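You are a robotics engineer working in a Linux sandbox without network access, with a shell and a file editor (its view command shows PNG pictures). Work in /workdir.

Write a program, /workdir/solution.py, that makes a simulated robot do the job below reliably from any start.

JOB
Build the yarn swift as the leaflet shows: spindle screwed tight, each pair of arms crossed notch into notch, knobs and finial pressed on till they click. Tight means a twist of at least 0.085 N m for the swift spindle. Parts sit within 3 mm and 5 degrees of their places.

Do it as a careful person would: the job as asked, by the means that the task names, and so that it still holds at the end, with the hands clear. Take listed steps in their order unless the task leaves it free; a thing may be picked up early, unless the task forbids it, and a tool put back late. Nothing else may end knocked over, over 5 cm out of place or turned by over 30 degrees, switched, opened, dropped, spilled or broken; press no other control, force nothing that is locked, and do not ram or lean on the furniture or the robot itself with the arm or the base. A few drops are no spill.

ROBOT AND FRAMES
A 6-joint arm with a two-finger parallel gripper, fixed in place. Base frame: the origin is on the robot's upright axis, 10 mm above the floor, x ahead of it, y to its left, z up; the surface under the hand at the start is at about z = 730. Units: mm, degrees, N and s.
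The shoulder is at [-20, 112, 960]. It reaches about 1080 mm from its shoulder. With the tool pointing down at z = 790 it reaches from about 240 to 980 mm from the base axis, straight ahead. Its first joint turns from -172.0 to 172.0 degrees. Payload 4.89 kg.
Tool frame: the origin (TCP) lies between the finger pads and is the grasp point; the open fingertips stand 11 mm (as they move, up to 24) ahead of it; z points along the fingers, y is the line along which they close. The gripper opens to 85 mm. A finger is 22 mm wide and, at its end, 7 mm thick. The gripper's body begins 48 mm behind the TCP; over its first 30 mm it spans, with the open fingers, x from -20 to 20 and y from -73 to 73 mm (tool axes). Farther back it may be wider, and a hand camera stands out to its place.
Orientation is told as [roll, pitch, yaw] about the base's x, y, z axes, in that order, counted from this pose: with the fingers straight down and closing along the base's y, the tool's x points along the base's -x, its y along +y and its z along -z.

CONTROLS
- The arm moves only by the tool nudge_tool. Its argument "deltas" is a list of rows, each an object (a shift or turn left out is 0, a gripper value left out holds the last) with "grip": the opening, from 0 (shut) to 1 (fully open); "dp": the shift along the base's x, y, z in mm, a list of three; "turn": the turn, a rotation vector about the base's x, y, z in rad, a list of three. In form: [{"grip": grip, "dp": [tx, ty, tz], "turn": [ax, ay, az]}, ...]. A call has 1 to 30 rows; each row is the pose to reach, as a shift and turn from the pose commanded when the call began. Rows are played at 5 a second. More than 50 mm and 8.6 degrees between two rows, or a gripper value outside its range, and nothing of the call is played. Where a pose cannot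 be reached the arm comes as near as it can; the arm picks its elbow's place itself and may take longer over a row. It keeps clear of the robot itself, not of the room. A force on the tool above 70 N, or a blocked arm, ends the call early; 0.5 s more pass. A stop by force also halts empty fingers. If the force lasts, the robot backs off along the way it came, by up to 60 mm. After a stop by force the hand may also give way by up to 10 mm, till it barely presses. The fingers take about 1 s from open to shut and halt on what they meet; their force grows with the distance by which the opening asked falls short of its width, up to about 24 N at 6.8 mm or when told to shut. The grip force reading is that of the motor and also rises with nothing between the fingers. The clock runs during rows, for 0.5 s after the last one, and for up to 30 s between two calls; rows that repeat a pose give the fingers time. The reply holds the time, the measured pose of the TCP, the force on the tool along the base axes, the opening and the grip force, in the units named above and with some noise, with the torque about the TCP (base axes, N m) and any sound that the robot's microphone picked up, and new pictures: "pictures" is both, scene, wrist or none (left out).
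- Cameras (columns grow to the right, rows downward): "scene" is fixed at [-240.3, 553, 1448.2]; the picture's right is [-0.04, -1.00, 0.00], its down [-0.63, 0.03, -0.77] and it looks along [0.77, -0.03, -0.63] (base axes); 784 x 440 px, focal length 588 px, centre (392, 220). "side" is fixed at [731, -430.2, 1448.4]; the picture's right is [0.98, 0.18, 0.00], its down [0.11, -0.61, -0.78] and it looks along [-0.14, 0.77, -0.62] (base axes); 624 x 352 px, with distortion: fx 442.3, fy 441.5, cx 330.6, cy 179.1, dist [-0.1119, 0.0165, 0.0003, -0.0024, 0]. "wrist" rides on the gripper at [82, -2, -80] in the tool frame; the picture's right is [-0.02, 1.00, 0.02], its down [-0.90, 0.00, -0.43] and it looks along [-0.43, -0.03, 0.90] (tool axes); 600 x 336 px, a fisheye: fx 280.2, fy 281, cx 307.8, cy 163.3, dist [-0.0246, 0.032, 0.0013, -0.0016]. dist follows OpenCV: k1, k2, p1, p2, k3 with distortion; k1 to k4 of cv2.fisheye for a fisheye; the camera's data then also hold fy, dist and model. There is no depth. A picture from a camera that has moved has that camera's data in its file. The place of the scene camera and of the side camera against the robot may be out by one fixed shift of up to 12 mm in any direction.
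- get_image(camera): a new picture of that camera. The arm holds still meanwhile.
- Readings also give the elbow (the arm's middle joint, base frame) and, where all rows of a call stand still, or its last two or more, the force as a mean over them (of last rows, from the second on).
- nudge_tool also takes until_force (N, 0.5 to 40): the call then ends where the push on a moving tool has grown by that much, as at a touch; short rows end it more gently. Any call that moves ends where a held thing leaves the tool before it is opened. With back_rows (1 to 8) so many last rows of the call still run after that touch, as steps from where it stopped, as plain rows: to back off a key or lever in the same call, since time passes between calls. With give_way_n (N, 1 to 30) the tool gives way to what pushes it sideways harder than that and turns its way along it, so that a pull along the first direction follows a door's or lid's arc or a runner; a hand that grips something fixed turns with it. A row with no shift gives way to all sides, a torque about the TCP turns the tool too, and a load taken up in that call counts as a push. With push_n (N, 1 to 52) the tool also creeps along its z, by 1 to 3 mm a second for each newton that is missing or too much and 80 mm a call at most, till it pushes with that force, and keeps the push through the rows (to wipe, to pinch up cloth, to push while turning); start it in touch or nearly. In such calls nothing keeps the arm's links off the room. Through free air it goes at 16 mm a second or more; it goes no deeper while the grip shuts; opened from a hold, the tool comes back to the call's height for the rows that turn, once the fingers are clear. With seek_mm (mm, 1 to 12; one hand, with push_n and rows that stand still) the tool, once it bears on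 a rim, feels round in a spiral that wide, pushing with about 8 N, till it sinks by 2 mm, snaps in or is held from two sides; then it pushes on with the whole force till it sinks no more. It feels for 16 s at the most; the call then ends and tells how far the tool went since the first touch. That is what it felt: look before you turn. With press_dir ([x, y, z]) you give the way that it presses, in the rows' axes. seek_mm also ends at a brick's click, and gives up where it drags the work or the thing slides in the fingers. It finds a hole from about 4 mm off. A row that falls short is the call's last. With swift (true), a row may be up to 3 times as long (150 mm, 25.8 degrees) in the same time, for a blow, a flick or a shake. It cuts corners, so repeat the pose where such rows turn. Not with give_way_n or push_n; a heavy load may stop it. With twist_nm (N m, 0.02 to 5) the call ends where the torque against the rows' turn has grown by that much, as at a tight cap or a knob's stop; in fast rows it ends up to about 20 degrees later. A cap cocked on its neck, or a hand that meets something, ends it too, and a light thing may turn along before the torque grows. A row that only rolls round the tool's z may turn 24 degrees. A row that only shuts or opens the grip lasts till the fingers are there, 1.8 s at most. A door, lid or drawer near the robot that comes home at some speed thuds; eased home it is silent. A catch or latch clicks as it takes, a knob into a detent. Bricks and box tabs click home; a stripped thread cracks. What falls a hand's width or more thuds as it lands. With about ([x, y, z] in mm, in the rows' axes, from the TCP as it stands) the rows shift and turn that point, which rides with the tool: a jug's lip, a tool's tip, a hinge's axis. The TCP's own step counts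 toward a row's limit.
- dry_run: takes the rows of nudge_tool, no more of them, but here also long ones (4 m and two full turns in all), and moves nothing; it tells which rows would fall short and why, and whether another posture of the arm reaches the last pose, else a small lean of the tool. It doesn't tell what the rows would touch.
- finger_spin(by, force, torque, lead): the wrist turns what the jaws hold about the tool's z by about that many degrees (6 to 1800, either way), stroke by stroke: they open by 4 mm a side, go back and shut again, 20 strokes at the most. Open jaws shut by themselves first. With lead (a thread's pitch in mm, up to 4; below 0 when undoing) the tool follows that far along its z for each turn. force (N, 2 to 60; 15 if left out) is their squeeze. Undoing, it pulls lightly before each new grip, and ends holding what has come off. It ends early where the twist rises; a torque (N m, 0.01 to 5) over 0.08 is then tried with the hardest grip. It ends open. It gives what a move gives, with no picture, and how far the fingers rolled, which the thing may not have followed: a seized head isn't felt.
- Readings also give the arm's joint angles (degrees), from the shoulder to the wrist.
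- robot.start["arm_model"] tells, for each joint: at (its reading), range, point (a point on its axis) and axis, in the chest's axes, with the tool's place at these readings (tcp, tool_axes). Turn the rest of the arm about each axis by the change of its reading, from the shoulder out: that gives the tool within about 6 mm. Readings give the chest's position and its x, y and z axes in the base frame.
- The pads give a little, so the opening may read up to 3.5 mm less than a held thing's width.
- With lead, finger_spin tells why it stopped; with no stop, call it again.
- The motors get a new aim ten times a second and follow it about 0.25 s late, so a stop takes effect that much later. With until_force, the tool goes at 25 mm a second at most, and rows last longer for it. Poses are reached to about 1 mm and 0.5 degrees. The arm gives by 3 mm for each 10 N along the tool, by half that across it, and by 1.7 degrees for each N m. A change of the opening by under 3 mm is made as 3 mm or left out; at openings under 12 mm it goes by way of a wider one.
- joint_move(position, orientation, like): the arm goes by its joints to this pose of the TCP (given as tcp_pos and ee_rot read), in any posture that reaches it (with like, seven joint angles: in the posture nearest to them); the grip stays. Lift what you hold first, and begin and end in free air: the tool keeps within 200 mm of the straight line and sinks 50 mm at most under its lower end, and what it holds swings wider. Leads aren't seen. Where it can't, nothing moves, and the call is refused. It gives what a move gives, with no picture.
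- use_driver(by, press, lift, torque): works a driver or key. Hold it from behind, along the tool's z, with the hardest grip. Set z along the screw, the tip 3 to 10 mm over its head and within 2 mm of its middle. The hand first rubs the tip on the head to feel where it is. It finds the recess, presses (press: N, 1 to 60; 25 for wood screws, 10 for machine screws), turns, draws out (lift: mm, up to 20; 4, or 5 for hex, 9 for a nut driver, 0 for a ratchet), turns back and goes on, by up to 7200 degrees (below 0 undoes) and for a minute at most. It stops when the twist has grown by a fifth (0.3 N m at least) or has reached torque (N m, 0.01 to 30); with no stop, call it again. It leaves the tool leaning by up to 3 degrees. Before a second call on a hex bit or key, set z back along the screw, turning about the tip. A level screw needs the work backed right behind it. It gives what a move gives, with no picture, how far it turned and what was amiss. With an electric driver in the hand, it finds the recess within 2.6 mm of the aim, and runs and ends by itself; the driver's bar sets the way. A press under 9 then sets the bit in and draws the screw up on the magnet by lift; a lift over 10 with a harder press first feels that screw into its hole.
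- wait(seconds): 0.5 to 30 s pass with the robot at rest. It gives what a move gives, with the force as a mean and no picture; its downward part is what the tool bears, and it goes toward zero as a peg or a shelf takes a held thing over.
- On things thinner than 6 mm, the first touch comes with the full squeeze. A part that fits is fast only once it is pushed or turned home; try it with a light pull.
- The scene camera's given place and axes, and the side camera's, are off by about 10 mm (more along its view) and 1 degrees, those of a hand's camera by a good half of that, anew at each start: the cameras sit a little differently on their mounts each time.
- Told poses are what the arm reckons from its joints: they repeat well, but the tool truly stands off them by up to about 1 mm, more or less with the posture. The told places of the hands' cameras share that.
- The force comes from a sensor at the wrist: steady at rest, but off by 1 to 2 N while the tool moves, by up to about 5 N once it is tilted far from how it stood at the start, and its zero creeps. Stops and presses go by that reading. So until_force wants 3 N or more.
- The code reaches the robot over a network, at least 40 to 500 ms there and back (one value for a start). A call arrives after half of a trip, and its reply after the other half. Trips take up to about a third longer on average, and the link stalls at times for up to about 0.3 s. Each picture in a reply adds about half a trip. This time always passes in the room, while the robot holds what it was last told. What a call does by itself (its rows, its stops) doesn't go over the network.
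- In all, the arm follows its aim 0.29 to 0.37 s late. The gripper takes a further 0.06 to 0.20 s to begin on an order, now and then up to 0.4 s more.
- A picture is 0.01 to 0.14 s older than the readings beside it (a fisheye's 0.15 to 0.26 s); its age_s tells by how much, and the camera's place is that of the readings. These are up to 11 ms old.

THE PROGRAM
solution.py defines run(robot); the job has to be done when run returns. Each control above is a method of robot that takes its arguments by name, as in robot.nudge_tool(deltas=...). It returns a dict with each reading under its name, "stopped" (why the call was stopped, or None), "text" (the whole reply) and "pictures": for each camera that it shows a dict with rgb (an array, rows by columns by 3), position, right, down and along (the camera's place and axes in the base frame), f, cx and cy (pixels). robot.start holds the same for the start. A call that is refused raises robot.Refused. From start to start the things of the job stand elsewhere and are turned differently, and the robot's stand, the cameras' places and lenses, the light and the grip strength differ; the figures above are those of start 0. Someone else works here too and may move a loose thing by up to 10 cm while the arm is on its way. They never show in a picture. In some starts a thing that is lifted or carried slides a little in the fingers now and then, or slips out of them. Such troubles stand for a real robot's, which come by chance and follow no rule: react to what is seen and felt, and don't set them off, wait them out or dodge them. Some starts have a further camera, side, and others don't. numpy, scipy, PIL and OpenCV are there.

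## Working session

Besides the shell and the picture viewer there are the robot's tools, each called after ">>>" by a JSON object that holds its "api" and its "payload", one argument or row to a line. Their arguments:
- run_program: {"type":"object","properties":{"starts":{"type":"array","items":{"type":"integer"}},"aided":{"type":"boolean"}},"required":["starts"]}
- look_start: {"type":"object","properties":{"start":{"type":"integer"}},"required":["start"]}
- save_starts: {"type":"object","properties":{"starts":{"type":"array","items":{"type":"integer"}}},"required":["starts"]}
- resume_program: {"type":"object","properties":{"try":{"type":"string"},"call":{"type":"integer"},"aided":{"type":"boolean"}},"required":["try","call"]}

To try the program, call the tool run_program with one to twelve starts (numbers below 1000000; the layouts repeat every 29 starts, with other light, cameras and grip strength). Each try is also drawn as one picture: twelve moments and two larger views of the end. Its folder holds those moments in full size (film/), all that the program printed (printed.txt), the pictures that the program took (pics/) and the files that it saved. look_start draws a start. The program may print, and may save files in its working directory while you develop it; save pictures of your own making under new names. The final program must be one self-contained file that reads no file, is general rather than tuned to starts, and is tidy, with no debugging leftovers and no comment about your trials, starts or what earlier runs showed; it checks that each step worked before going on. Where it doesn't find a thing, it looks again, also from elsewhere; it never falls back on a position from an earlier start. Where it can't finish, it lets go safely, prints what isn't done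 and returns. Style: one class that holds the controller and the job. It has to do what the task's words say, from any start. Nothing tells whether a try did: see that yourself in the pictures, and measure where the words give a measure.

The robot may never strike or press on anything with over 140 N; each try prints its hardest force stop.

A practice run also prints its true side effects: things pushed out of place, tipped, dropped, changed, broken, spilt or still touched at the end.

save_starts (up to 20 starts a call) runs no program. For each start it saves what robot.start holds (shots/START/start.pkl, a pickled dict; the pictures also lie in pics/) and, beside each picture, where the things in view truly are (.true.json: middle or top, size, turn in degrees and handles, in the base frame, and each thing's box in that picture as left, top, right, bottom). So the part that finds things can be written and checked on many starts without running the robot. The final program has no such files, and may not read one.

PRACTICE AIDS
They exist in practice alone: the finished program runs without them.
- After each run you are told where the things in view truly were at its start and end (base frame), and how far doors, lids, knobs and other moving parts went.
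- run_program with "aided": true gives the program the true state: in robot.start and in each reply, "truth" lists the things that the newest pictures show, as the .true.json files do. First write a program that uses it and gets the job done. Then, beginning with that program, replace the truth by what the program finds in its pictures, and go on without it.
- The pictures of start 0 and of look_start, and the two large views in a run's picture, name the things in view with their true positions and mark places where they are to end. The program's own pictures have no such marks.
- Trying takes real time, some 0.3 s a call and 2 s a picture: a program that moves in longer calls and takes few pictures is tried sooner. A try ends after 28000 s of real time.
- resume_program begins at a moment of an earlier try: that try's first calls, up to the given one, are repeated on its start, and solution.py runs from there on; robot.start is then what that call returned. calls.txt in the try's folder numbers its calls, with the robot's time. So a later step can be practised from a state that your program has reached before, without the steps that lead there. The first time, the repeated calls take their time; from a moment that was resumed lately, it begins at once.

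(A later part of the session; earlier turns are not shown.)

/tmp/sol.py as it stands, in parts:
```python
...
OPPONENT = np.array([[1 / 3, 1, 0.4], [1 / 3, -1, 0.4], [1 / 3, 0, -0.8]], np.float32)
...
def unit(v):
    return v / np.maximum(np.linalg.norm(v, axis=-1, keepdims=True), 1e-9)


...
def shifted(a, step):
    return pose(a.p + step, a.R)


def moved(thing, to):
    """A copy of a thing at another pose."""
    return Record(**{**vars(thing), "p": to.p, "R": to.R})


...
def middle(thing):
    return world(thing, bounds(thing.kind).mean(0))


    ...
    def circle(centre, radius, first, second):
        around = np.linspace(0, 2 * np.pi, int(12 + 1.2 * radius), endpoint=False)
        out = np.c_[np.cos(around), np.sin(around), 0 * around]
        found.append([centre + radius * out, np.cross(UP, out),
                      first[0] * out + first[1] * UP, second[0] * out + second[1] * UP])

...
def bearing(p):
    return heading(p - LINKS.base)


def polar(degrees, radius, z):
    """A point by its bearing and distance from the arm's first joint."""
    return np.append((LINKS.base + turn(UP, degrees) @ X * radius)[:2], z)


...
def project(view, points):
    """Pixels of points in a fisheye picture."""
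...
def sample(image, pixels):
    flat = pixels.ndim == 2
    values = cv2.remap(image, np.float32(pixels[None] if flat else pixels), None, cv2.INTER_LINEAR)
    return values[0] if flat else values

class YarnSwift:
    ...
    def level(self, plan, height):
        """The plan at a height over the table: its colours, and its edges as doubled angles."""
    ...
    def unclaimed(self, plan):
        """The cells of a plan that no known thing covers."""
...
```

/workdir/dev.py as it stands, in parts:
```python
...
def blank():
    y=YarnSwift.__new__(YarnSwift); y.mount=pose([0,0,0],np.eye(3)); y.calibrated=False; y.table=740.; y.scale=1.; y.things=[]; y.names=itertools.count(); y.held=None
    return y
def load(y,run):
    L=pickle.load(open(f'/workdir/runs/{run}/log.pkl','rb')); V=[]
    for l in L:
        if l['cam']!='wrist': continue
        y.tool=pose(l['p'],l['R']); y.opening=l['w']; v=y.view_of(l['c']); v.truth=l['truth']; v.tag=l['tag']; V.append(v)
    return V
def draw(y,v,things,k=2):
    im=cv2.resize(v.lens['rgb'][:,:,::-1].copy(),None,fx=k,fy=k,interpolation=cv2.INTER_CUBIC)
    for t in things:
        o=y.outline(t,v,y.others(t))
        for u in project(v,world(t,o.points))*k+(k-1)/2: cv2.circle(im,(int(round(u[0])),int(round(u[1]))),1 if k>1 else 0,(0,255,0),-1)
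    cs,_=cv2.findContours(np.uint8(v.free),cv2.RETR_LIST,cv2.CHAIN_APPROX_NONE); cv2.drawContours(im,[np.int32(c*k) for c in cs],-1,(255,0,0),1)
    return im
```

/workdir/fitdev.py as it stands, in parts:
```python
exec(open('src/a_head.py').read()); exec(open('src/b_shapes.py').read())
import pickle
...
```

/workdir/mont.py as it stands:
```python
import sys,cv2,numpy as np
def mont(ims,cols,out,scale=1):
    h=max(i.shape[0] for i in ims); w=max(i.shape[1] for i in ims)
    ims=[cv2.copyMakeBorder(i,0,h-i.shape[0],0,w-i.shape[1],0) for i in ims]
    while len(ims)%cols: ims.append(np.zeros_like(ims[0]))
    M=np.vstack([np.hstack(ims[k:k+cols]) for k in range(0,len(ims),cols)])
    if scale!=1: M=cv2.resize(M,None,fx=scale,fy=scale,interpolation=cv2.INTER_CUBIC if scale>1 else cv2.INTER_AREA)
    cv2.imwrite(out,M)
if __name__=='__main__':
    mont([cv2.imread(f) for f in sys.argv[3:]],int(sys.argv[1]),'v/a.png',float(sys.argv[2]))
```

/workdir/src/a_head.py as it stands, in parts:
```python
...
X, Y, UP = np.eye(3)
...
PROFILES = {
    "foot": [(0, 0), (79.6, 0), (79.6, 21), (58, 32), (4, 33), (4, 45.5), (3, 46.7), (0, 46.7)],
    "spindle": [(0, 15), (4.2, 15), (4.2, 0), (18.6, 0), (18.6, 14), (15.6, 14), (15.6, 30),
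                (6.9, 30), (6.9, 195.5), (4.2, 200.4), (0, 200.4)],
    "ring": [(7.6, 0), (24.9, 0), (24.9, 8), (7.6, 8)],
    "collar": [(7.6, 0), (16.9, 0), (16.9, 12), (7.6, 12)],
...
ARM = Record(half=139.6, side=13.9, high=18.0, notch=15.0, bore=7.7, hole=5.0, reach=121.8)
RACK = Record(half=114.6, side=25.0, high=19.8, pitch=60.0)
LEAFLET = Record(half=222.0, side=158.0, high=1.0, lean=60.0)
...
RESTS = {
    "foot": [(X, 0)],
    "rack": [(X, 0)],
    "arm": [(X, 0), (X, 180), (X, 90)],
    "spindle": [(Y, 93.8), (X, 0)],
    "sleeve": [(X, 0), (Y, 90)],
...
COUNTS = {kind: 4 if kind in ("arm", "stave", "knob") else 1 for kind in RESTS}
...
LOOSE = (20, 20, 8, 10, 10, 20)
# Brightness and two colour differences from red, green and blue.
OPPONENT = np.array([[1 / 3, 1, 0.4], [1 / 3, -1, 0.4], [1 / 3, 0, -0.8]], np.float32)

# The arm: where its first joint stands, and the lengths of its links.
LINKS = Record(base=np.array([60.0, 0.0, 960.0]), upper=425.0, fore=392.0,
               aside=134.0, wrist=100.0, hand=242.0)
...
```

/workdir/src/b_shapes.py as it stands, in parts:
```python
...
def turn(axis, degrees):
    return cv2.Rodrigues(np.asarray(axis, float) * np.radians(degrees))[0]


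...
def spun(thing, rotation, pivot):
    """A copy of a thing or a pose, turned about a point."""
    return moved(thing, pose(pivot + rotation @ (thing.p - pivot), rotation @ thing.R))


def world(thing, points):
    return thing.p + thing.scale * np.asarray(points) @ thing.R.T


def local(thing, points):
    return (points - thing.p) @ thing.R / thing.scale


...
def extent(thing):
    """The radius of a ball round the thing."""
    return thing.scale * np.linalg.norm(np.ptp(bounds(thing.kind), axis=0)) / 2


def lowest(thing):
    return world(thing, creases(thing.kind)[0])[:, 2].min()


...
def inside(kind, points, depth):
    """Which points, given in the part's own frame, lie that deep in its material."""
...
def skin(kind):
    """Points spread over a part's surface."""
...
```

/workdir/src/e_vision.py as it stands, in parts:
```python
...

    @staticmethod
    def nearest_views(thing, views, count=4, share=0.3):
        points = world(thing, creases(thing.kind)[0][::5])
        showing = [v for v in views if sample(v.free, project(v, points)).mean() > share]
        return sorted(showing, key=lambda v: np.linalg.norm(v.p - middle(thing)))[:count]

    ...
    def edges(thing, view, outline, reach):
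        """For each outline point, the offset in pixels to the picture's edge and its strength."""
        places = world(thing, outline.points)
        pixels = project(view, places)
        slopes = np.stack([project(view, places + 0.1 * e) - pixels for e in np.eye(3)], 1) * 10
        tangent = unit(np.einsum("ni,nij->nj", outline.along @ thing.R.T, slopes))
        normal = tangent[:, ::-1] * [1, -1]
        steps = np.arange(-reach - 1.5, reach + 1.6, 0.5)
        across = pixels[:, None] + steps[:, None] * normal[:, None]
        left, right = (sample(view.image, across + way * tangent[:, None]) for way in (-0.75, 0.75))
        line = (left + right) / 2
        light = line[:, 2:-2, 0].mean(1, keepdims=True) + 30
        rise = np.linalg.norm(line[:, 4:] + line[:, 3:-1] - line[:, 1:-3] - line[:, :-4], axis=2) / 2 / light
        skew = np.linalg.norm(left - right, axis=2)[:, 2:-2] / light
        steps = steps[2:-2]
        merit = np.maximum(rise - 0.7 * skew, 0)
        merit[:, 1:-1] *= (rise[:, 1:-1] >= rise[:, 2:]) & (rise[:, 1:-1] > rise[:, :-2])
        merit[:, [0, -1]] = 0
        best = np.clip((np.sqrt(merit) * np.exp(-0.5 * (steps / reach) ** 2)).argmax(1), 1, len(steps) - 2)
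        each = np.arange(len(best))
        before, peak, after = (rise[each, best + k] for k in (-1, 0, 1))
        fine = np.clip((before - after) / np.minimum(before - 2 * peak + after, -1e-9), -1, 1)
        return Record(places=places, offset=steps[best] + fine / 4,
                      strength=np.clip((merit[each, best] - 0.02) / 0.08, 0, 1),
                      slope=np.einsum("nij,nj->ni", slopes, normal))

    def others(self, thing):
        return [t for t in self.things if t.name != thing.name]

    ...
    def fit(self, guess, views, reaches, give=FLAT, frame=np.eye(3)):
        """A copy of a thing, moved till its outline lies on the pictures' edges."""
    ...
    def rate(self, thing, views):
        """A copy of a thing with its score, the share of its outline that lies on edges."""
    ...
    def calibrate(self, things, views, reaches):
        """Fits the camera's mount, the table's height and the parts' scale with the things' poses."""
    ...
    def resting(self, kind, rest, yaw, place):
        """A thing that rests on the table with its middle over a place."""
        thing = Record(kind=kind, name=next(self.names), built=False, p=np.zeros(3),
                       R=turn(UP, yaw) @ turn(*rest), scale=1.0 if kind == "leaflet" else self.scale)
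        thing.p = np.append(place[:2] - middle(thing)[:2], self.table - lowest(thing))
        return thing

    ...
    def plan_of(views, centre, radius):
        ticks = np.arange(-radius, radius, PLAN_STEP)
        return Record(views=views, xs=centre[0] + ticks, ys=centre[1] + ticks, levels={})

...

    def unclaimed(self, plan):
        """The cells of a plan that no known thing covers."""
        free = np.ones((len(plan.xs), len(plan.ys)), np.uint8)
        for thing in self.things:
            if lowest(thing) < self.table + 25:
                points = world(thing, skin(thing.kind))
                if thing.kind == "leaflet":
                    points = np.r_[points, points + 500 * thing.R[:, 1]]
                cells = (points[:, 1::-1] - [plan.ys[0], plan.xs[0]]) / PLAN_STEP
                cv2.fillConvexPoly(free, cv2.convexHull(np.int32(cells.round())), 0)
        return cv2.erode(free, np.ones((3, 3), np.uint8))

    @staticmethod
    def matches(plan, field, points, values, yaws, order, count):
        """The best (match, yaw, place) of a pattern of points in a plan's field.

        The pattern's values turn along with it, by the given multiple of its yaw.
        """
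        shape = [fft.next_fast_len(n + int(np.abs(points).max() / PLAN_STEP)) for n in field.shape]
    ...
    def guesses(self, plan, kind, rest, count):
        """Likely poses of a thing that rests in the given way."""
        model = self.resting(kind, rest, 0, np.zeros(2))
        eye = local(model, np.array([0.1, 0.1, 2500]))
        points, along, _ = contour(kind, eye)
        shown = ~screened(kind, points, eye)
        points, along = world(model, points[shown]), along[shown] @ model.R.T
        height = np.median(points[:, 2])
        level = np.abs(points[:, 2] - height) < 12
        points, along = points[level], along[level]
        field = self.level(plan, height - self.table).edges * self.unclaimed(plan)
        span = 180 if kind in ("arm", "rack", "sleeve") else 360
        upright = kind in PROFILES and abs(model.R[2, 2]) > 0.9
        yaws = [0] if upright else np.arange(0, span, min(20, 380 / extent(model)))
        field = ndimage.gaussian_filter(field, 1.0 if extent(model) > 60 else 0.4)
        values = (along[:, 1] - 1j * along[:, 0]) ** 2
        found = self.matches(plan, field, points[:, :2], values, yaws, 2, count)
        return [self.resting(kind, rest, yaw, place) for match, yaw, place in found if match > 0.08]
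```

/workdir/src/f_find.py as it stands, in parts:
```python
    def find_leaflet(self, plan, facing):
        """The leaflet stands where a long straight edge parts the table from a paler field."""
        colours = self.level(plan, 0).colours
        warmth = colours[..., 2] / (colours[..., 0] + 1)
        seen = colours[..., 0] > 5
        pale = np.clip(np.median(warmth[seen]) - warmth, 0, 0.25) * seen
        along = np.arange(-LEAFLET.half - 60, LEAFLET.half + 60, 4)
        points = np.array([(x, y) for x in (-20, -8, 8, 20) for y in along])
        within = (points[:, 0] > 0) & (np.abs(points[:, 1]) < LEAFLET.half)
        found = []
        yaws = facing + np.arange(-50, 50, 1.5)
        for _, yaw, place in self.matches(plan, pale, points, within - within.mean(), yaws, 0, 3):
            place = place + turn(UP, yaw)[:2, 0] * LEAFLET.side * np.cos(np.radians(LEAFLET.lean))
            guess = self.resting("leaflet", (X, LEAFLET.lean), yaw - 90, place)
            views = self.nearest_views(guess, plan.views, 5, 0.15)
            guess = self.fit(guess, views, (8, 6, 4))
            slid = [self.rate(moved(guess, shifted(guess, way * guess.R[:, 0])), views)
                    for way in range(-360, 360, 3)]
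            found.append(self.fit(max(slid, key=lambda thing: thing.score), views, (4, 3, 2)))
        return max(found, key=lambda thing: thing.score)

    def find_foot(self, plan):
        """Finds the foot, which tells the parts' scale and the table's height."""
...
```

View /workdir/v/a.png

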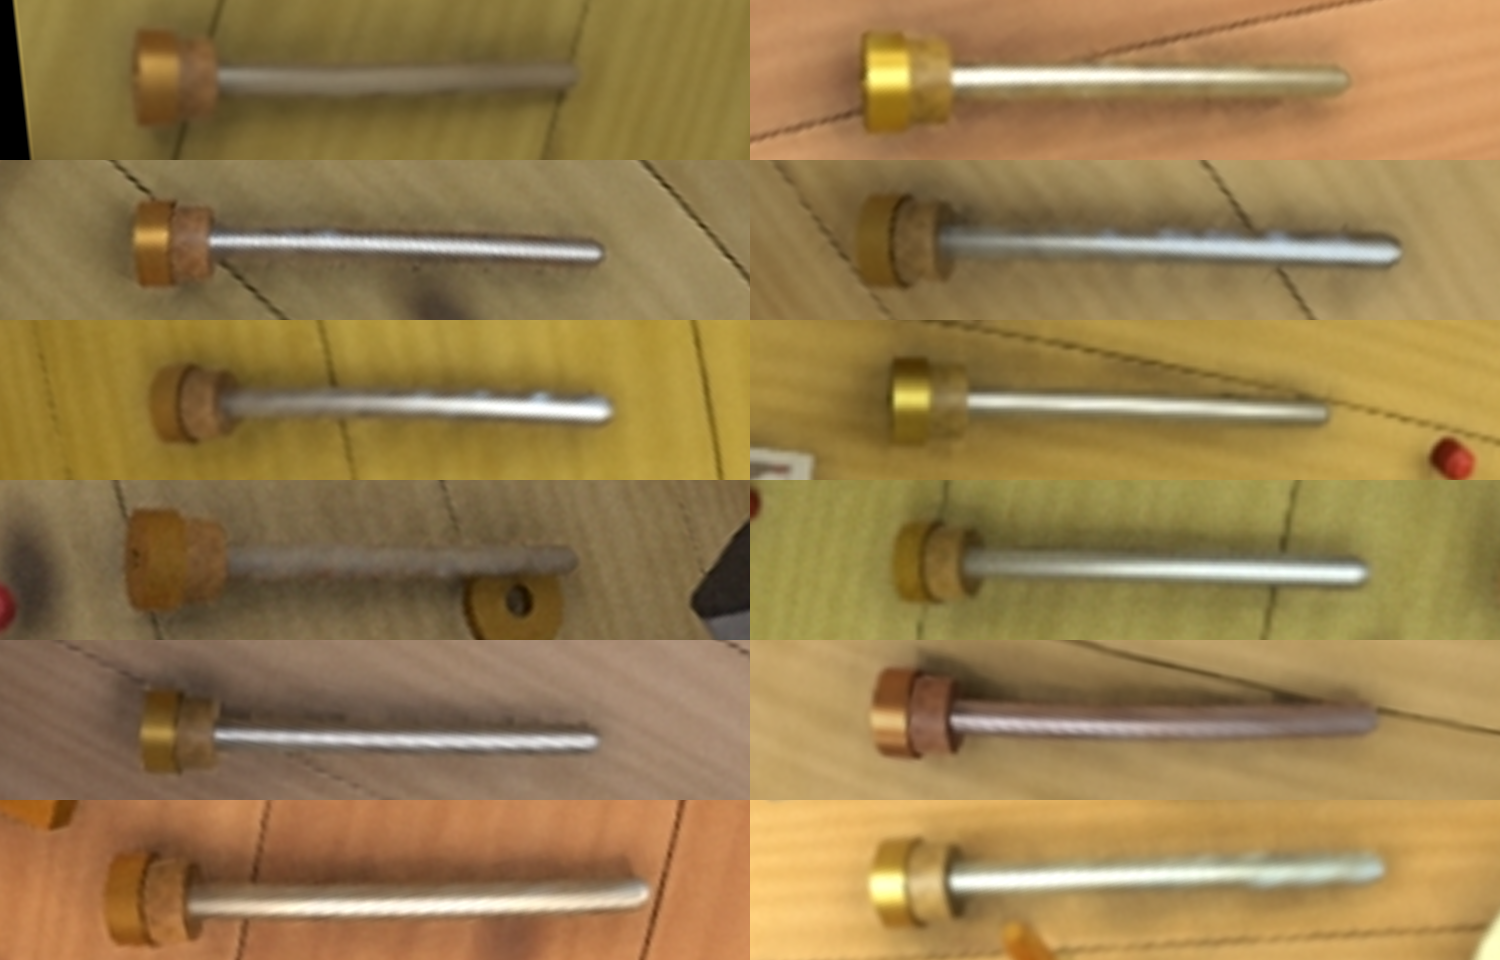

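```bash
cd /workdir && python3 - <<'E'
s=open('src/e_vision.py').read()
s=s.replace("""        left, right = (sample(view.image, across + way * tangent[:, None]) for way in (-0.75, 0.75))
        line = (left + right) / 2
        light = line[:, 2:-2, 0].mean(1, keepdims=True) + 30
""","""        beside = np.array([sample(view.image, across + way * tangent[:, None]) for way in (-0.75, 0.75)])
        light = beside[:, :, 2:-2, 0].mean((0, 2))[:, None] + 30
        left, right = beside * CHANNELS.get(thing.kind, 1)
        line = (left + right) / 2
""")
open('src/e_vision.py','w').write(s)
s=open('src/a_head.py').read()
s=s.replace("""
# The arm: where""","""# The pale foot and the shiny spindle stand out more by colour than by brightness.
CHANNELS = {"foot": (1.0, 2.0, 2.0), "spindle": (0.3, 2.0, 2.0)}

# The arm: where""")
open('src/a_head.py','w').write(s)
E
cat > t3.py <<'E'
from dev import *
D={}
for st in (1,2,3,5,6,10,13,14,16,18,19,22):
    y=blank(); y.things,y.mount,y.scale,y.table=pickle.load(open(f'/tmp/big{st}.pkl','rb')); y.calibrated=True; V=load(y,f'009_start{st}')
    t=pickle.load(open(f'/tmp/sp{st}.pkl','rb')); N=y.nearest_views(t,V)
    tr=[q for v in V for q in (v.truth or []) if 'spindle' in q['name']][:1]
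    print(st,[(q['centre'],q['yaw']) for q in tr], 'foot %.2f'%y.rate(y.things[1],y.nearest_views(y.things[1],V)).score)
    for ch in ((1,1,1),(0.5,2,2),(0.25,2,2),(0.3,3,3)):
        CHANNELS['spindle']=ch; side=unit(np.cross(UP,t.R[:,2]))
        F=[y.fit(moved(t,shifted(t,o*side)),N,(5,4,3,2,2)) for o in (-6,-3,0,3,6)]
        b=max(F,key=lambda q:q.score)
        print('   ',ch,' '.join('%5.1f:%.2f'%((middle(q)-middle(t))@side,q.score) for q in F),middle(b).round(1) if tr else '')
E
python3 t3.py
```

```text
1 [] foot 0.82
    (1, 1, 1)  -4.9:0.34  -0.1:0.46   0.4:0.46   1.2:0.46   1.6:0.47 
    (0.5, 2, 2)   0.3:0.70   0.4:0.71   0.4:0.71   0.4:0.71   0.4:0.71 
    (0.25, 2, 2)   0.3:0.69   0.4:0.69   0.4:0.69   0.4:0.69   0.4:0.69 
    (0.3, 3, 3)   0.2:0.75   0.4:0.76   0.4:0.76   0.4:0.75   0.4:0.76 
2 [([291.0, 605.0, 751.0], 123.0)] foot 0.83
    (1, 1, 1)  -4.0:0.39  -1.9:0.51  -0.1:0.54   0.6:0.58   4.7:0.46 [292.9 608.4 746.2]
    (0.5, 2, 2)  -2.1:0.45  -1.0:0.47  -0.1:0.50   0.5:0.52   4.4:0.43 [293.  608.4 746.1]
    (0.25, 2, 2)  -1.3:0.42  -0.5:0.46  -0.1:0.47   0.5:0.47   3.4:0.38 [293.  608.4 746.1]
    (0.3, 3, 3)  -1.3:0.45  -0.4:0.49  -0.1:0.49   0.5:0.50   2.9:0.42 [293.  608.4 746. ]
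3 [([610.0, 103.0, 756.0], 133.0)] foot 0.84
    (1, 1, 1)  -4.4:0.48  -1.7:0.59  -0.2:0.52   0.4:0.52   3.5:0.43 [610.9 103.1 754. ]
    (0.5, 2, 2)  -4.4:0.48  -3.2:0.47   0.4:0.48   0.6:0.48   3.4:0.44 [613.  104.8 754.2]
    (0.25, 2, 2)  -3.7:0.47  -3.1:0.46   0.0:0.44   0.4:0.43   3.6:0.40 [612.5 104.5 754.2]
    (0.3, 3, 3)  -3.5:0.50  -3.0:0.49  -0.1:0.46   0.5:0.45   3.7:0.42 [612.3 104.3 754.2]
5 [([886.0, 189.0, 761.0], 144.0)] foot 0.78
    (1, 1, 1)  -4.4:0.48  -1.2:0.56  -0.0:0.52   0.8:0.48   5.7:0.27 [885.3 188.8 763.9]
    (0.5, 2, 2)  -4.4:0.40  -0.8:0.45   0.0:0.46   0.4:0.44   4.6:0.24 [884.3 187.9 764.1]
    (0.25, 2, 2)  -3.4:0.33  -1.1:0.37  -0.4:0.39  -0.2:0.38   5.1:0.16 [884.5 188.3 764. ]
    (0.3, 3, 3)  -3.3:0.36  -1.3:0.40  -0.5:0.42  -0.1:0.42   6.8:0.20 [884.6 188.4 764. ]
6 [] foot 0.79
    (1, 1, 1)  -3.7:0.51  -1.6:0.52   0.3:0.53   1.1:0.52   3.8:0.47 
    (0.5, 2, 2)  -1.5:0.57  -1.1:0.57  -0.8:0.57  -0.4:0.56   3.0:0.43 
    (0.25, 2, 2)  -1.2:0.56  -1.2:0.56  -1.1:0.56  -1.0:0.56   3.5:0.36 
    (0.3, 3, 3)  -1.3:0.59  -1.2:0.59  -1.1:0.59  -1.1:0.59   4.2:0.38 
10 [] foot 0.78
    (1, 1, 1)  -5.3:0.47  -1.5:0.48   0.1:0.49   2.4:0.47   3.5:0.45 
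    (0.5, 2, 2)  -4.7:0.39  -2.4:0.44  -0.5:0.41   2.5:0.39   4.3:0.35 
    (0.25, 2, 2)  -3.6:0.33  -2.8:0.37  -2.6:0.37  -0.3:0.29   6.3:0.22 
    (0.3, 3, 3)  -3.5:0.39  -3.0:0.40  -2.7:0.41  -1.5:0.38   6.7:0.25 
13 [] foot 0.83
    (1, 1, 1)  -1.7:0.49  -0.1:0.50   0.7:0.52   0.9:0.52   1.2:0.52 
    (0.5, 2, 2)  -0.7:0.53  -0.1:0.54   0.1:0.54   0.3:0.54   0.6:0.54 
    (0.25, 2, 2)  -0.6:0.51  -0.2:0.51  -0.0:0.51   0.1:0.51   0.5:0.51 
    (0.3, 3, 3)  -0.8:0.55  -0.3:0.56  -0.1:0.56   0.1:0.56   0.5:0.55 
14 [([738.0, 168.0, 759.0], -168.0)] foot 0.84
    (1, 1, 1)  -5.3:0.43  -0.7:0.48   0.1:0.51   2.3:0.46   5.4:0.24 [738.7 166.4 759. ]
    (0.5, 2, 2)  -5.2:0.42  -0.5:0.46  -0.1:0.46   1.0:0.43   4.6:0.26 [738.7 166.7 759. ]
    (0.25, 2, 2)  -3.8:0.38  -1.2:0.43  -0.8:0.43  -0.1:0.41   4.7:0.29 [738.6 167.3 759. ]
    (0.3, 3, 3)  -3.1:0.43  -1.4:0.47  -0.9:0.48  -0.0:0.44   5.4:0.25 [738.6 167.4 758.9]
16 [([553.0, 836.0, 763.0], 156.0)] foot 0.83
    (1, 1, 1)  -7.4:0.55  -4.1:0.53  -1.5:0.30   0.6:0.29   1.4:0.29 [552.  833.1 764.2]
    (0.5, 2, 2)  -7.3:0.50  -4.1:0.49  -2.7:0.43   0.9:0.28   1.2:0.28 [551.9 833.  764.3]
    (0.25, 2, 2)  -8.1:0.46  -4.0:0.41  -2.4:0.38   1.5:0.26   1.6:0.26 [552.3 833.6 764.3]
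    (0.3, 3, 3)  -8.4:0.52  -3.9:0.45  -1.7:0.33   1.4:0.31   1.7:0.31 [552.6 833.9 764.3]
18 [] foot 0.82
    (1, 1, 1)  -1.7:0.64  -1.3:0.63  -0.4:0.53   0.3:0.53   6.6:0.27 
    (0.5, 2, 2)  -1.3:0.60  -0.8:0.61  -0.7:0.61  -0.6:0.61   6.9:0.25 
    (0.25, 2, 2)  -1.1:0.57  -0.8:0.58  -0.7:0.58  -0.7:0.58   7.2:0.22 
    (0.3, 3, 3)  -1.1:0.61  -0.8:0.63  -0.7:0.63  -0.7:0.63   7.2:0.24 
19 [] foot 0.82
    (1, 1, 1)  -6.7:0.50  -5.2:0.30  -0.0:0.28   0.7:0.27   2.8:0.18 
    (0.5, 2, 2)  -7.0:0.47  -4.9:0.30   0.0:0.29   0.8:0.29   3.9:0.19 
    (0.25, 2, 2)  -7.3:0.42  -5.2:0.29  -0.2:0.27   1.1:0.26   4.8:0.21 
    (0.3, 3, 3)  -7.3:0.46  -5.0:0.30  -0.0:0.34   1.2:0.30   4.7:0.24 
22 [] foot 0.83
    (1, 1, 1)  -4.7:0.37  -1.4:0.41  -0.7:0.42   3.0:0.43   4.9:0.42 
    (0.5, 2, 2)  -5.5:0.31  -0.9:0.35   2.9:0.46   3.2:0.45   3.6:0.42 
    (0.25, 2, 2)  -5.7:0.23   2.8:0.39   3.1:0.39   3.3:0.39   3.6:0.38 
    (0.3, 3, 3)  -5.5:0.28   2.5:0.43   3.2:0.44   3.3:0.44   3.6:0.43 
```

```bash
cd /workdir && python3 - <<'E'
s=open('src/e_vision.py').read()
s=s.replace("""        beside = np.array([sample(view.image, across + way * tangent[:, None]) for way in (-0.75, 0.75)])
        light = beside[:, :, 2:-2, 0].mean((0, 2))[:, None] + 30
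        left, right = beside * CHANNELS.get(thing.kind, 1)
        line = (left + right) / 2
""","""        left, right = (sample(view.image, across + way * tangent[:, None]) for way in (-0.75, 0.75))
        line = (left + right) / 2
        light = line[:, 2:-2, 0].mean(1, keepdims=True) + 30
""")
s=s.replace("""        free = np.ones((len(plan.xs), len(plan.ys)), np.uint8)
""","""        radius = np.hypot(plan.xs[:, None] - LINKS.base[0], plan.ys - LINKS.base[1])
        free = np.uint8((radius > 300) & (radius < 1150))
""").replace("The cells of a plan that no known thing covers.","The cells of a plan that are within reach and that no known thing covers.")
open('src/e_vision.py','w').write(s)
s=open('src/a_head.py').read()
s=s.replace("""# The pale foot and the shiny spindle stand out more by colour than by brightness.
CHANNELS = {"foot": (1.0, 2.0, 2.0), "spindle": (0.3, 2.0, 2.0)}
""","""# A part's tint: the first of two colour channels exceeds the second by at least this factor.
TINTS = {"knob": (0, 1, 1.7), "collar": (2, 0, 1.0), "ring": (0, 2, 1.5), "finial": (0, 2, 1.5),
         "sleeve": (0, 2, 1.3), "stave": (0, 2, 1.3)}
""").replace("[[1 / 3, 1, 0.4], [1 / 3, -1, 0.4], [1 / 3, 0, -0.8]]","[[1 / 3, 1.7, 0.7], [1 / 3, -1.7, 0.7], [1 / 3, 0, -1.4]]")
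open('src/a_head.py','w').write(s)
s=open('src/f_find.py').read()
s=s.replace("0, 0.25) * seen","0, 0.4) * seen")
s+='''
    def examine(self, guess, views):
        """The best fit of a loose thing, tried also the other way round."""
        centre = middle(guess)
        starts = [guess]
        if guess.kind == "arm":
            starts.append(spun(guess, turn(guess.R[:, 0], 180), centre))
        elif guess.kind in ("stave", "knob") and not upright(guess):
            starts.append(spun(guess, turn(UP, 180), centre))
        elif guess.kind == "spindle" and not upright(guess):
            side = unit(np.cross(UP, guess.R[:, 2]))
            starts += [moved(guess, shifted(guess, way * side)) for way in (-7, -4, -2, 2, 4, 7)]
        best = max((self.fit(start, views, (6, 5, 4, 3, 2, 2)) for start in starts), key=merit)
        if best.score > 0.2 and extent(best) > 50 and best.kind not in ("foot", "rack"):
            propped = self.fit(best, views, (5, 4, 3, 2, 2, 2), LOOSE)
            if propped.score > best.score + 0.06 and lowest(propped) > self.table - 2:
                return propped
        return best

    def plausible(self, thing, views):
        """Whether a fit lies on edges, has its part's tint and takes no other thing's room."""
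        if thing.score < (0.33 if thing.kind == "spindle" else 0.45) or thing.shown < 30:
            return False
        first, second, factor = TINTS.get(thing.kind, (0, 0, 0))
        colour = self.colour(thing, views)
        points = world(thing, skin(thing.kind))
        return colour[first] > factor * colour[second] and not any(
            inside(other.kind, local(other, points), -0.5).mean() > 0.3 for other in self.others(thing))

    def all_of(self, kind, built=None):
        return [t for t in self.things if t.kind == kind and built in (None, t.built)]

    def missing(self, kind):
        return COUNTS[kind] - len(self.all_of(kind)) - (self.held is not None and self.held.kind == kind)

    def search(self, plan, kinds=tuple(RESTS)):
        """Adds the missing things that a plan shows."""
        for kind in filter(self.missing, kinds):
            guesses = self.racked() if kind == "stave" else []
            for rest in RESTS[kind]:
                guesses += self.guesses(plan, kind, rest, self.missing(kind) + 8)
            found = [self.examine(guess, self.nearest_views(guess, plan.views)) for guess in guesses]
            for thing in sorted(found, key=merit, reverse=True):
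                if self.missing(kind) and self.plausible(thing, self.nearest_views(thing, plan.views)):
                    self.things.append(thing)

    def racked(self):
        """Staves as they would stand in the rack."""
        staves = [self.resting("stave", (X, 0), 0, world(rack, slot * RACK.pitch * X))
                  for rack in self.all_of("rack") for slot in (-1.5, -0.5, 0.5, 1.5)]
        return [moved(stave, shifted(stave, RACK.floor * self.scale * UP)) for stave in staves]
'''
s=s.replace("key=lambda thing: thing.score","key=merit")
open('src/f_find.py','w').write(s)
s=open('src/a_head.py').read().replace("high=19.8, pitch=60.0","high=19.8, pitch=60.0, floor=4.7"); open('src/a_head.py','w').write(s) if 0 else None
E
python3 - <<'E'
import re
p='/workdir/src/a_head.py'; s=open(p).read().replace("high=19.8, pitch=60.0","high=19.8, pitch=60.0, floor=4.7"); open(p,'w').write(s)
p='/workdir/src/b_shapes.py'; s=open(p).read()
s=s.replace('''def lowest(thing):''','''def upright(thing):
    return abs(thing.R[2, 2]) > 0.9


def merit(thing):
    return thing.score


def lowest(thing):'''); open(p,'w').write(s)
p='/workdir/src/e_vision.py'; s=open(p).read()
s=s.replace("""        upright = kind in PROFILES and abs(model.R[2, 2]) > 0.9
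        yaws = [0] if upright else""","""        yaws = [0] if kind in PROFILES and upright(model) else""")
s=s.replace("merit = np.maximum(rise","clean = np.maximum(rise").replace("merit[","clean[").replace("np.sqrt(merit)","np.sqrt(clean)"); open(p,'w').write(s)
E
cat > t4.py <<'E'
from dev import *
ims=[]
for st in map(int,sys.argv[1:]):
    y=blank(); V=load(y,f'009_start{st}'); t0=time.time()
    b0=bearing(V[2].tool.p); c=polar(b0,680,0)
    f=y.find_foot(y.plan_of(V,c,700)); y.things.append(f); y.calibrate([f],V,(5,4,3,2,2))
    y.search(y.plan_of(V,c,700),('rack','arm')); y.calibrated=True; y.calibrate(y.things,V,(4,3,2,2))
    plan=y.plan_of(V,c,700); y.things.append(y.find_leaflet(plan,b0)); y.search(plan)
    print(st,round(time.time()-t0),round(y.scale,3),round(y.table,1),' '.join('%s%.2f'%(t.kind[:2],t.score) for t in y.things),[k for k in RESTS if y.missing(k)])
    pickle.dump((y.things,y.mount,y.scale,y.table),open(f'/tmp/all{st}.pkl','wb'))
    for t in y.all_of('finial'):
        v=y.nearest_views(t,V,1,.3)[0]; u=project(v,middle(t))*2
        ims.append(cv2.getRectSubPix(draw(y,v,[t],2),(160,160),(float(u[0]),float(u[1]))))
mont(ims,6,'v/a%s.png'%sys.argv[1])
E
(python3 t4.py 1 2 3 5 6 10 > /tmp/o1 2>&1 &  python3 t4.py 13 14 16 18 19 22 > /tmp/o2 2>&1; wait); cat /tmp/o1 /tmp/o2;  python3 mont.py 1 1 v/a1.png v/a13.png
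```

```text
1 18 0.917 749.7 fo0.68 ra0.79 ar0.78 ar0.78 ar0.75 ar0.75 le0.69 sp0.63 sl0.76 st0.75 st0.71 st0.69 st0.64 ri0.83 co0.76 kn0.77 kn0.76 kn0.76 kn0.70 ['finial']
2 18 1.045 733.1 fo0.48 ra0.65 ar0.77 ar0.72 ar0.70 ar0.64 le0.73 sp0.59 sl0.80 st0.84 st0.78 st0.77 st0.69 ri0.82 co0.81 kn0.86 kn0.84 kn0.83 kn0.77 fi0.75 []
3 16 0.923 742.1 fo0.74 ra0.83 ar0.78 ar0.78 ar0.77 ar0.75 le0.75 sp0.56 sl0.79 st0.82 st0.82 st0.82 st0.76 ri0.89 co0.86 kn0.92 kn0.91 kn0.90 kn0.90 fi0.56 []
5 17 1.013 750.5 fo0.52 ra0.75 ar0.81 ar0.79 ar0.78 ar0.76 le0.72 sp0.57 sl0.76 st0.81 st0.79 st0.73 st0.72 ri0.86 co0.88 kn0.87 kn0.87 kn0.85 kn0.76 fi0.81 []
6 18 0.956 740.9 fo0.46 ra0.78 ar0.80 ar0.79 ar0.78 ar0.78 le0.74 sp0.58 sl0.72 st0.77 st0.76 st0.73 st0.70 ri0.73 co0.78 kn0.83 kn0.81 kn0.81 kn0.78 fi0.73 []
10 18 1.002 729.7 fo0.41 ra0.73 ar0.76 ar0.69 ar0.68 ar0.60 le0.64 sp0.51 sl0.63 st0.76 st0.75 st0.72 st0.70 ri0.72 co0.81 kn0.82 kn0.79 kn0.76 kn0.74 ['finial']
13 19 1.066 743.6 fo0.65 ra0.84 ar0.85 ar0.82 ar0.80 ar0.73 le0.69 sp0.70 sl0.76 st0.80 st0.75 st0.72 st0.68 ri0.84 co0.85 kn0.90 kn0.90 kn0.90 kn0.87 fi0.75 []
14 17 0.949 746.6 fo0.50 ra0.75 ar0.77 ar0.74 ar0.73 ar0.70 le0.79 sp0.53 sl0.61 st0.76 st0.73 st0.73 st0.70 ri0.77 co0.77 kn0.78 kn0.77 kn0.76 kn0.75 fi0.65 []
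16 17 0.989 751.2 fo0.64 ra0.69 ar0.82 ar0.81 ar0.76 ar0.75 le0.73 sp0.57 sl0.84 st0.77 st0.76 st0.75 st0.73 ri0.86 co0.85 kn0.93 kn0.92 kn0.90 kn0.90 fi0.78 []
18 18 0.954 744.5 fo0.46 ra0.60 ar0.83 ar0.81 ar0.81 ar0.81 le0.68 sp0.65 sl0.65 st0.75 st0.72 st0.70 st0.69 ri0.78 co0.76 kn0.85 kn0.84 kn0.82 kn0.80 fi0.71 []
19 16 0.987 747.1 fo0.61 ra0.68 ar0.80 ar0.76 ar0.75 ar0.73 le0.70 sp0.55 sl0.85 st0.81 st0.79 st0.76 st0.74 ri0.80 co0.84 kn0.91 kn0.85 kn0.84 kn0.83 fi0.70 []
22 19 1.069 740.2 fo0.59 ra0.66 ar0.77 ar0.75 ar0.74 ar0.71 le0.70 sp0.47 sl0.74 st0.75 st0.75 st0.71 st0.71 ri0.81 co0.73 kn0.76 kn0.74 kn0.71 kn0.67 fi0.75 []
```

View /workdir/v/a.png

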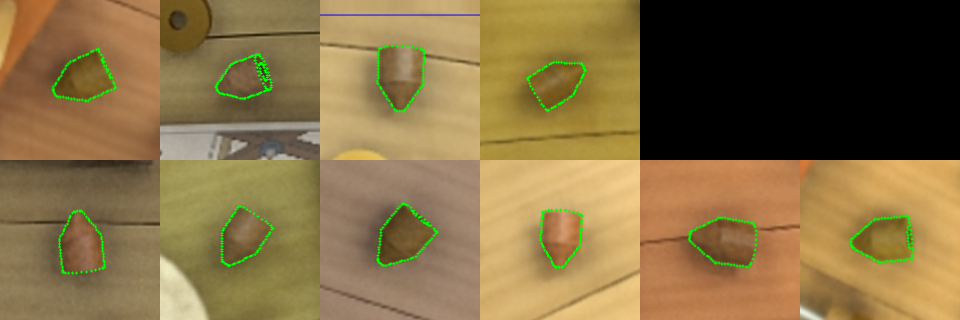

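```bash
cd /workdir && cat > t3.py <<'E'
from dev import *
ims=[]
for st in (1,10):
    y=blank(); y.things,y.mount,y.scale,y.table=pickle.load(open(f'/tmp/all{st}.pkl','rb')); y.calibrated=True; V=load(y,f'009_start{st}'); y.names=itertools.count(10000)
    b0=bearing(V[2].tool.p); c=polar(b0,680,0); plan=y.plan_of(V,c,700)
    G=y.guesses(plan,'finial',RESTS['finial'][0],14)
    F=[y.examine(g,y.nearest_views(g,V)) for g in G]
    print([(round(float(t.score),2),t.shown) for t in F])
    L=y.level(plan,12); im=np.clip(L.colours@np.linalg.inv(OPPONENT),0,255).astype('uint8')[:,:,::-1].copy()
    e=cv2.cvtColor(np.uint8(np.abs(L.edges)*255*y.unclaimed(plan)),cv2.COLOR_GRAY2BGR)
    for k,g in enumerate(G):
        m=middle(g); u=(int((m[1]-plan.ys[0])/2),int((m[0]-plan.xs[0])/2)); cv2.circle(im,u,14,(0,0,255),1); cv2.putText(im,str(k),(u[0]+12,u[1]),0,.4,(0,0,255))
    ims+=[im,e]
mont(ims,2,'v/a.png')
E
python3 t3.py
```

```text
[(0.16, 314), (0.37, 209), (0.26, 272), (0.22, 267), (0.18, 204), (0.1, 293), (0.19, 121), (0.22, 130), (0.13, 389), (0.26, 254), (0.2, 137), (0.24, 120), (0.29, 245), (0.07, 264)]
[(0.13, 284), (0.25, 142), (0.31, 268), (0.28, 273), (0.2, 266), (0.14, 251), (0.29, 262), (0.24, 135), (0.27, 268), (0.23, 264), (0.31, 267), (0.57, 295), (0.26, 276), (0.19, 268)]
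```

View /workdir/v/a.png

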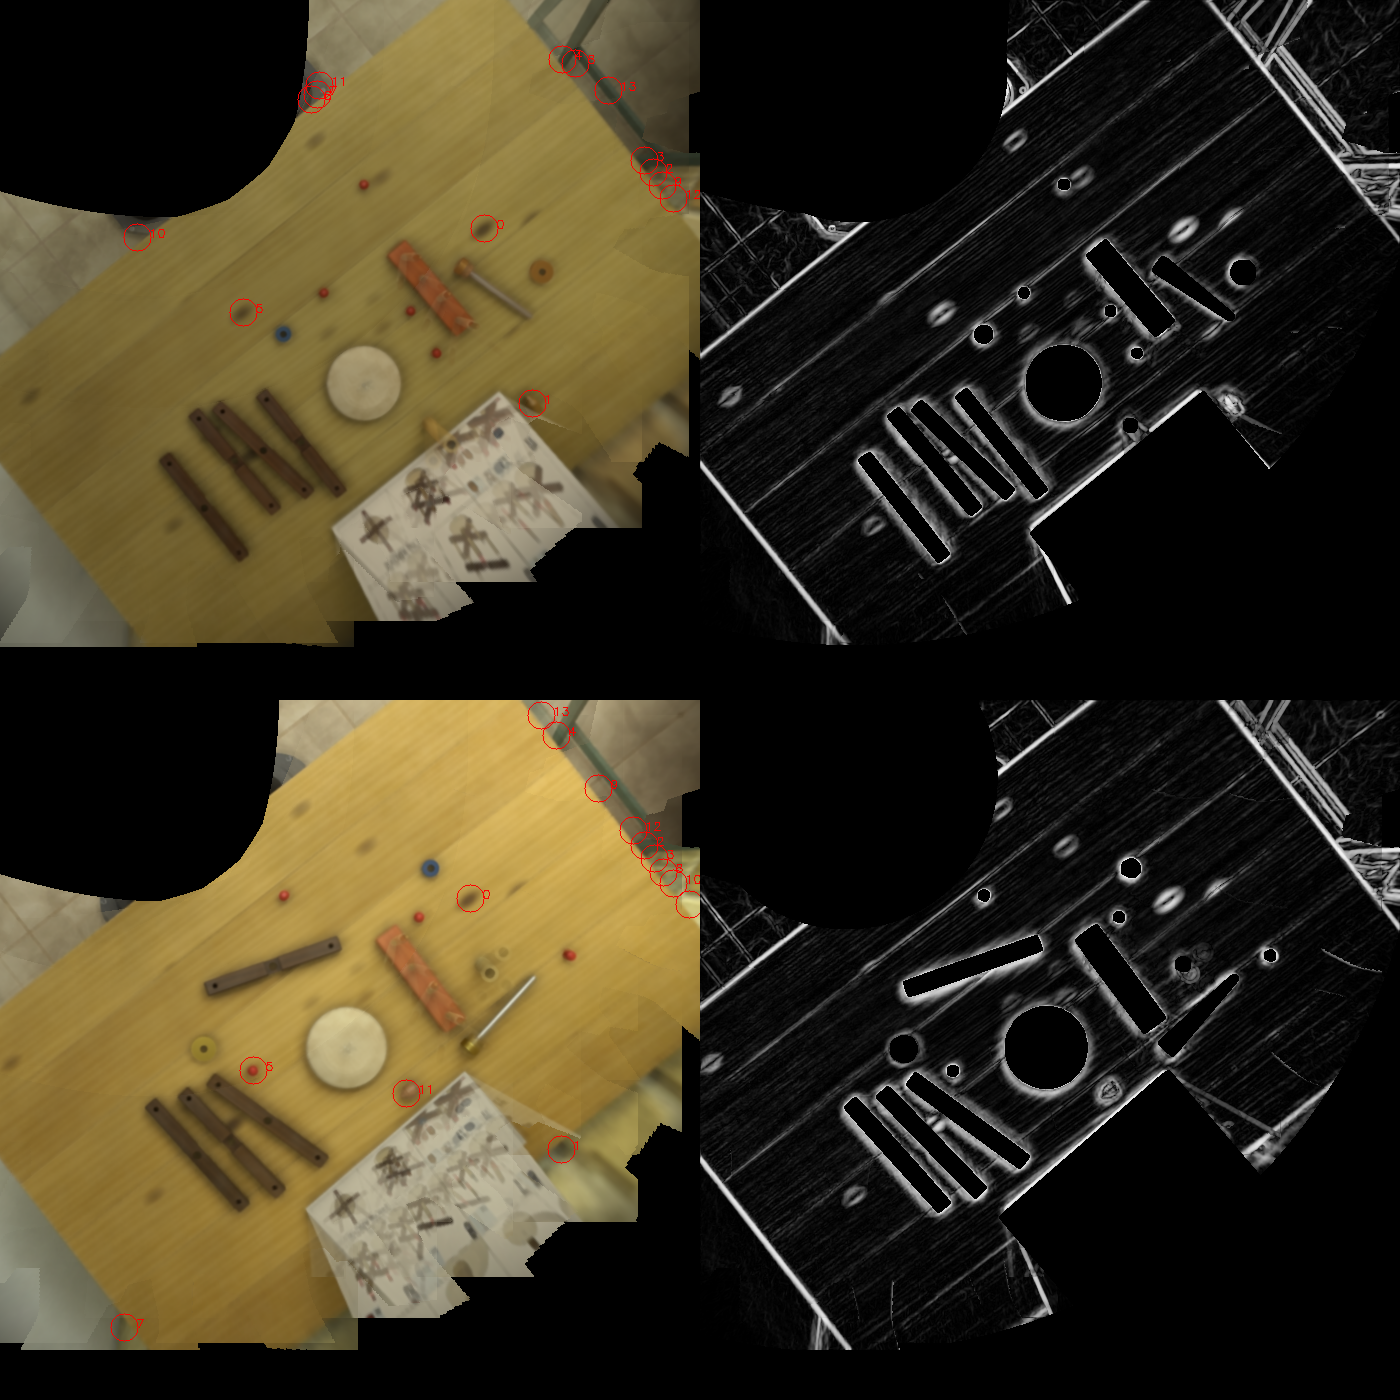

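```bash
cd /workdir && python3 - <<'E'
s=open('src/e_vision.py').read()
a=s.index("    def unclaimed"); b=s.index("    @staticmethod\n    def matches")
s=s[:a]+'''    def unclaimed(self, plan):
        """The cells of a plan that lie on the table and that no known thing covers."""
        free = np.zeros((len(plan.xs), len(plan.ys)), np.uint8)

        def fill(points, value):
            cells = (points[:, 1::-1] - [plan.ys[0], plan.xs[0]]) / PLAN_STEP
            cv2.fillConvexPoly(free, cv2.convexHull(np.int32(cells.round())), value)

        fill(self.top, 1)
        for thing in self.things:
            points = world(thing, skin(thing.kind))
            if thing.kind == "leaflet":
                fill(np.r_[points, points + 500 * thing.R[:, 1]], 0)
            elif lowest(thing) < self.table + 25:
                fill(points, 0)
        return cv2.erode(free, np.ones((3, 3), np.uint8))

'''+s[b:]
open('src/e_vision.py','w').write(s)
s=open('src/f_find.py').read()
s='''
    def find_top(self, plan):
        """The corners of the table top, which is the widest field of one hue."""
        colours = self.level(plan, 0).colours
        hues = colours[..., 1:] / (colours[..., :1] + 1)
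        quarter = len(hues) // 4
        usual = np.median(hues[quarter:-quarter, quarter:-quarter], axis=(0, 1))
        alike = np.linalg.norm(hues - usual, axis=-1) < 0.3 * np.linalg.norm(usual)
        fields, _ = ndimage.label(ndimage.binary_opening(alike, iterations=8))
        cells = np.argwhere(fields == 1 + np.bincount(fields.ravel())[1:].argmax())
        return cv2.convexHull(np.int32(cells))[:, 0] * PLAN_STEP + [plan.xs[0], plan.ys[0]]
'''+s
s=s.replace('''        elif guess.kind in ("stave", "knob") and not upright(guess):
            starts.append(spun(guess, turn(UP, 180), centre))
''','''        elif guess.kind in ("stave", "knob", "finial") and not upright(guess):
            yaws = (180,) if guess.kind == "stave" else (-30, 30, 180)
            starts += [spun(guess, turn(UP, yaw), centre) for yaw in yaws]
''').replace("self.missing(kind) + 8","self.missing(kind) + 10")
open('src/f_find.py','w').write(s)
s=open('t4.py').read()
s=s.replace("    f=y.find_foot","    y.top=y.find_top(y.plan_of(V,c,700)); print(np.round(cv2.minAreaRect(np.float32(y.top))[1]),end=' ')\n    f=y.find_foot").replace("y.table),open","y.table,y.top),open")
open('t4.py','w').write(s)
E
(python3 t4.py 1 2 3 5 6 10 > /tmp/o1 2>&1 &  python3 t4.py 13 14 16 18 19 22 > /tmp/o2 2>&1; wait); cat /tmp/o1 /tmp/o2 | sed 's/ra0.*kn0.../../'; grep -h -m3 "" runs/005_start0/calls.txt | cut -c1-200; sed -n '/^def run/,$p' runs/006_start0/solution.py;  sed -n '/^def run/,$p' runs/005_start0/solution.py
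```

```text
[1042. 1420.] 1 19 0.917 749.7 fo0.68 .. ['finial']
[ 912. 1400.] 2 21 1.045 733.1 fo0.48 .. fi0.75 []
[1405.  921.] 3 20 0.923 742.1 fo0.74 .. fi0.56 []
[1419.  936.] 5 20 1.013 750.5 fo0.52 .. fi0.81 []
[ 932. 1412.] 6 20 0.956 740.9 fo0.46 .. fi0.73 []
[1055. 1391.] 10 22 1.002 729.7 fo0.41 .. fi0.57 []
[ 945. 1416.] 13 21 1.066 743.6 fo0.65 .. fi0.75 []
[ 929. 1389.] 14 19 0.949 746.6 fo0.50 .. fi0.66 []
[1047. 1417.] 16 20 0.989 751.2 fo0.64 .. fi0.78 []
[1015. 1434.] 18 21 0.954 744.5 fo0.46 .. fi0.71 []
[ 937. 1416.] 19 20 0.987 747.1 fo0.61 .. fi0.70 []
[ 920. 1396.] 22 21 1.069 740.2 fo0.59 .. fi0.75 []
1 4.0 s nudge_tool
2 5.7 s nudge_tool
3 7.5 s nudge_tool
def run(robot):
    b=B(robot)
    def F(tag):
        o=b.take(robot.wait(seconds=0.5)); print(tag,o['tcp_pos'],o['ee_rot'],o['mean force'],o['wrist_torque'],o['width'])
    def lower(base,z,**kw):
        o=b.by([0,0,z-b.at(base)[2]-2],step=4,until_force=5,**kw); print('at',b.at(base),'want',z); F('F')
    ring=np.array([335.37,332.3,730]); R=ori(20,-40); c=np.array([10,0,21.])
    b.over(ring-R@c+UP*60,R); b.grip(66); b.aim(c,ring+UP*1.8,R); b.grip(0); base=b.local(ring); F('grip')
    b.over(FOOT+UP*250-R@base,R); b.aim(base,FOOT+UP*243,R); F('over'); b.pic('ring'); b.tr('ring')
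    lower(base,796); b.grip(66); b.pic(); b.tr('ring'); b.by(rz(20)@[-60,0,20])
    for c,yaw,to,z in (([795.17,361.33,730],49,45,804.1),([801.87,293.81,730],49,-45,804.1)):
        c=np.array(c); R=ori(yaw); g=c-rz(yaw)@[65,0,0]+UP*26
        b.over(g+UP*60,R); b.grip(44); b.aim([0,0,0],g,R); b.grip(0); base=b.local(c); base[1]=0; F('grip')
        R=ori(to); b.over(FOOT+UP*250-R@base,R); b.aim(base,FOOT+UP*243,R); F('over'); b.pic('arm'); b.tr('arm')
        lower(base,z); b.grip(44); b.pic(); b.tr('arm'); b.by([0,0,60])
    c=np.array([413.01,644.72,730]); R=ori(0); g=c+UP*101
    b.over(g+UP*90,R); b.grip(44); b.aim([0,0,0],g,R); b.grip(0); base=b.local(c); base[1]=0; F('grip')
    b.over(FOOT+UP*250-R@base,R,z=1090); b.aim(base,FOOT+UP*243,R); F('over'); b.pic('sleeve'); b.tr('sleeve')
    lower(base,822.3); b.grip(44); b.pic(); b.tr('sleeve'); b.by([0,0,100]); b.pic(); b.tr('arm')
    for c,h in (([362.27,447.11],45),([400.54,494.07],135),([438.8,541.03],-45),([477.1,588],-135)):
        c=np.array(c+[734.7]); R=ori(50); g=c+UP*117
        b.over(g+UP*70,R,z=1020); b.grip(30); b.aim([0,0,0],g,R); b.grip(0); base=b.local(c); base[1]=0; F('grip')
        b.by([0,0,25],step=5)
        t=FOOT+rz(h)@[121.8*S,0,0]; R=ori(45)
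        b.over(t+UP*110-R@base,R,z=1110); b.aim(base,t+UP*97,R); F('over'); b.pic('stave'); b.tr('cane stave')
        lower(base,807.1); b.grip(30); b.by([0,0,100]); b.pic(); b.tr('cane stave'); b.tr('arm')
    b.save()
def run(robot):
    b=B(robot)
    p0=np.array([273.36,483.72,749.97]); a=np.array([0.412,0.909,-0.065])
    R=ori(65.6,45); g=p0+a*65; pt=np.array([-2,0,12.])
    b.over(g-R@pt+UP*60,R); b.grip(40)
    b.aim(pt,g,R); b.grip(0,show='grip'); base=b.local(p0); ax=b.R.T@a
    b.by([0,0,100],step=20); b.wait(); b.pic('held'); b.tr('spindle')
    spot=np.array([500,250,730.]); R=ori(30,-48.7)
    b.over(spot+UP*10-R@base,R); b.aim(base,spot+UP*5,R); b.wait(); b.pic('held'); b.tr('spindle'); print(b.at(base+ax*101.4),b.R@ax)
    b.by([0,0,-10],step=1,until_force=4,show='down'); print(b.at(base)); b.wait()
    b.grip(45); b.pic(); b.tr('spindle'); spot=b.at(base); spot[2]=730
    b.by(-R[:,2]*60); b.go([b.cp[0],b.cp[1],1000]); R=ori(30)
    b.go(spot+UP*260,R); b.pic(); b.tr('spindle'); b.aim([0,0,0],spot+UP*188,R); b.grip(0,show='grip'); base=b.local(spot)
    b.by([0,0,70],step=20); b.aim(base,FOOT+UP*52,R); b.wait(); b.pic('over'); b.tr('spindle')
    b.by([0,0,-15],step=1,until_force=4,show='down'); print(b.at(base)); b.wait(); b.pic(); b.tr('spindle')
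    for k in range(3):
        o=b.take(robot.finger_spin(by=1800,force=20,torque=0.12,lead=1.25)); b.sync(); b.say(o,'spin'); b.pic(); b.tr('spindle'); b.tr('foot')
        if 'twist' in o['text']: break
    b.grip(50); b.by([0,0,80]); b.pic(); b.tr('spindle')
    b.save()
```

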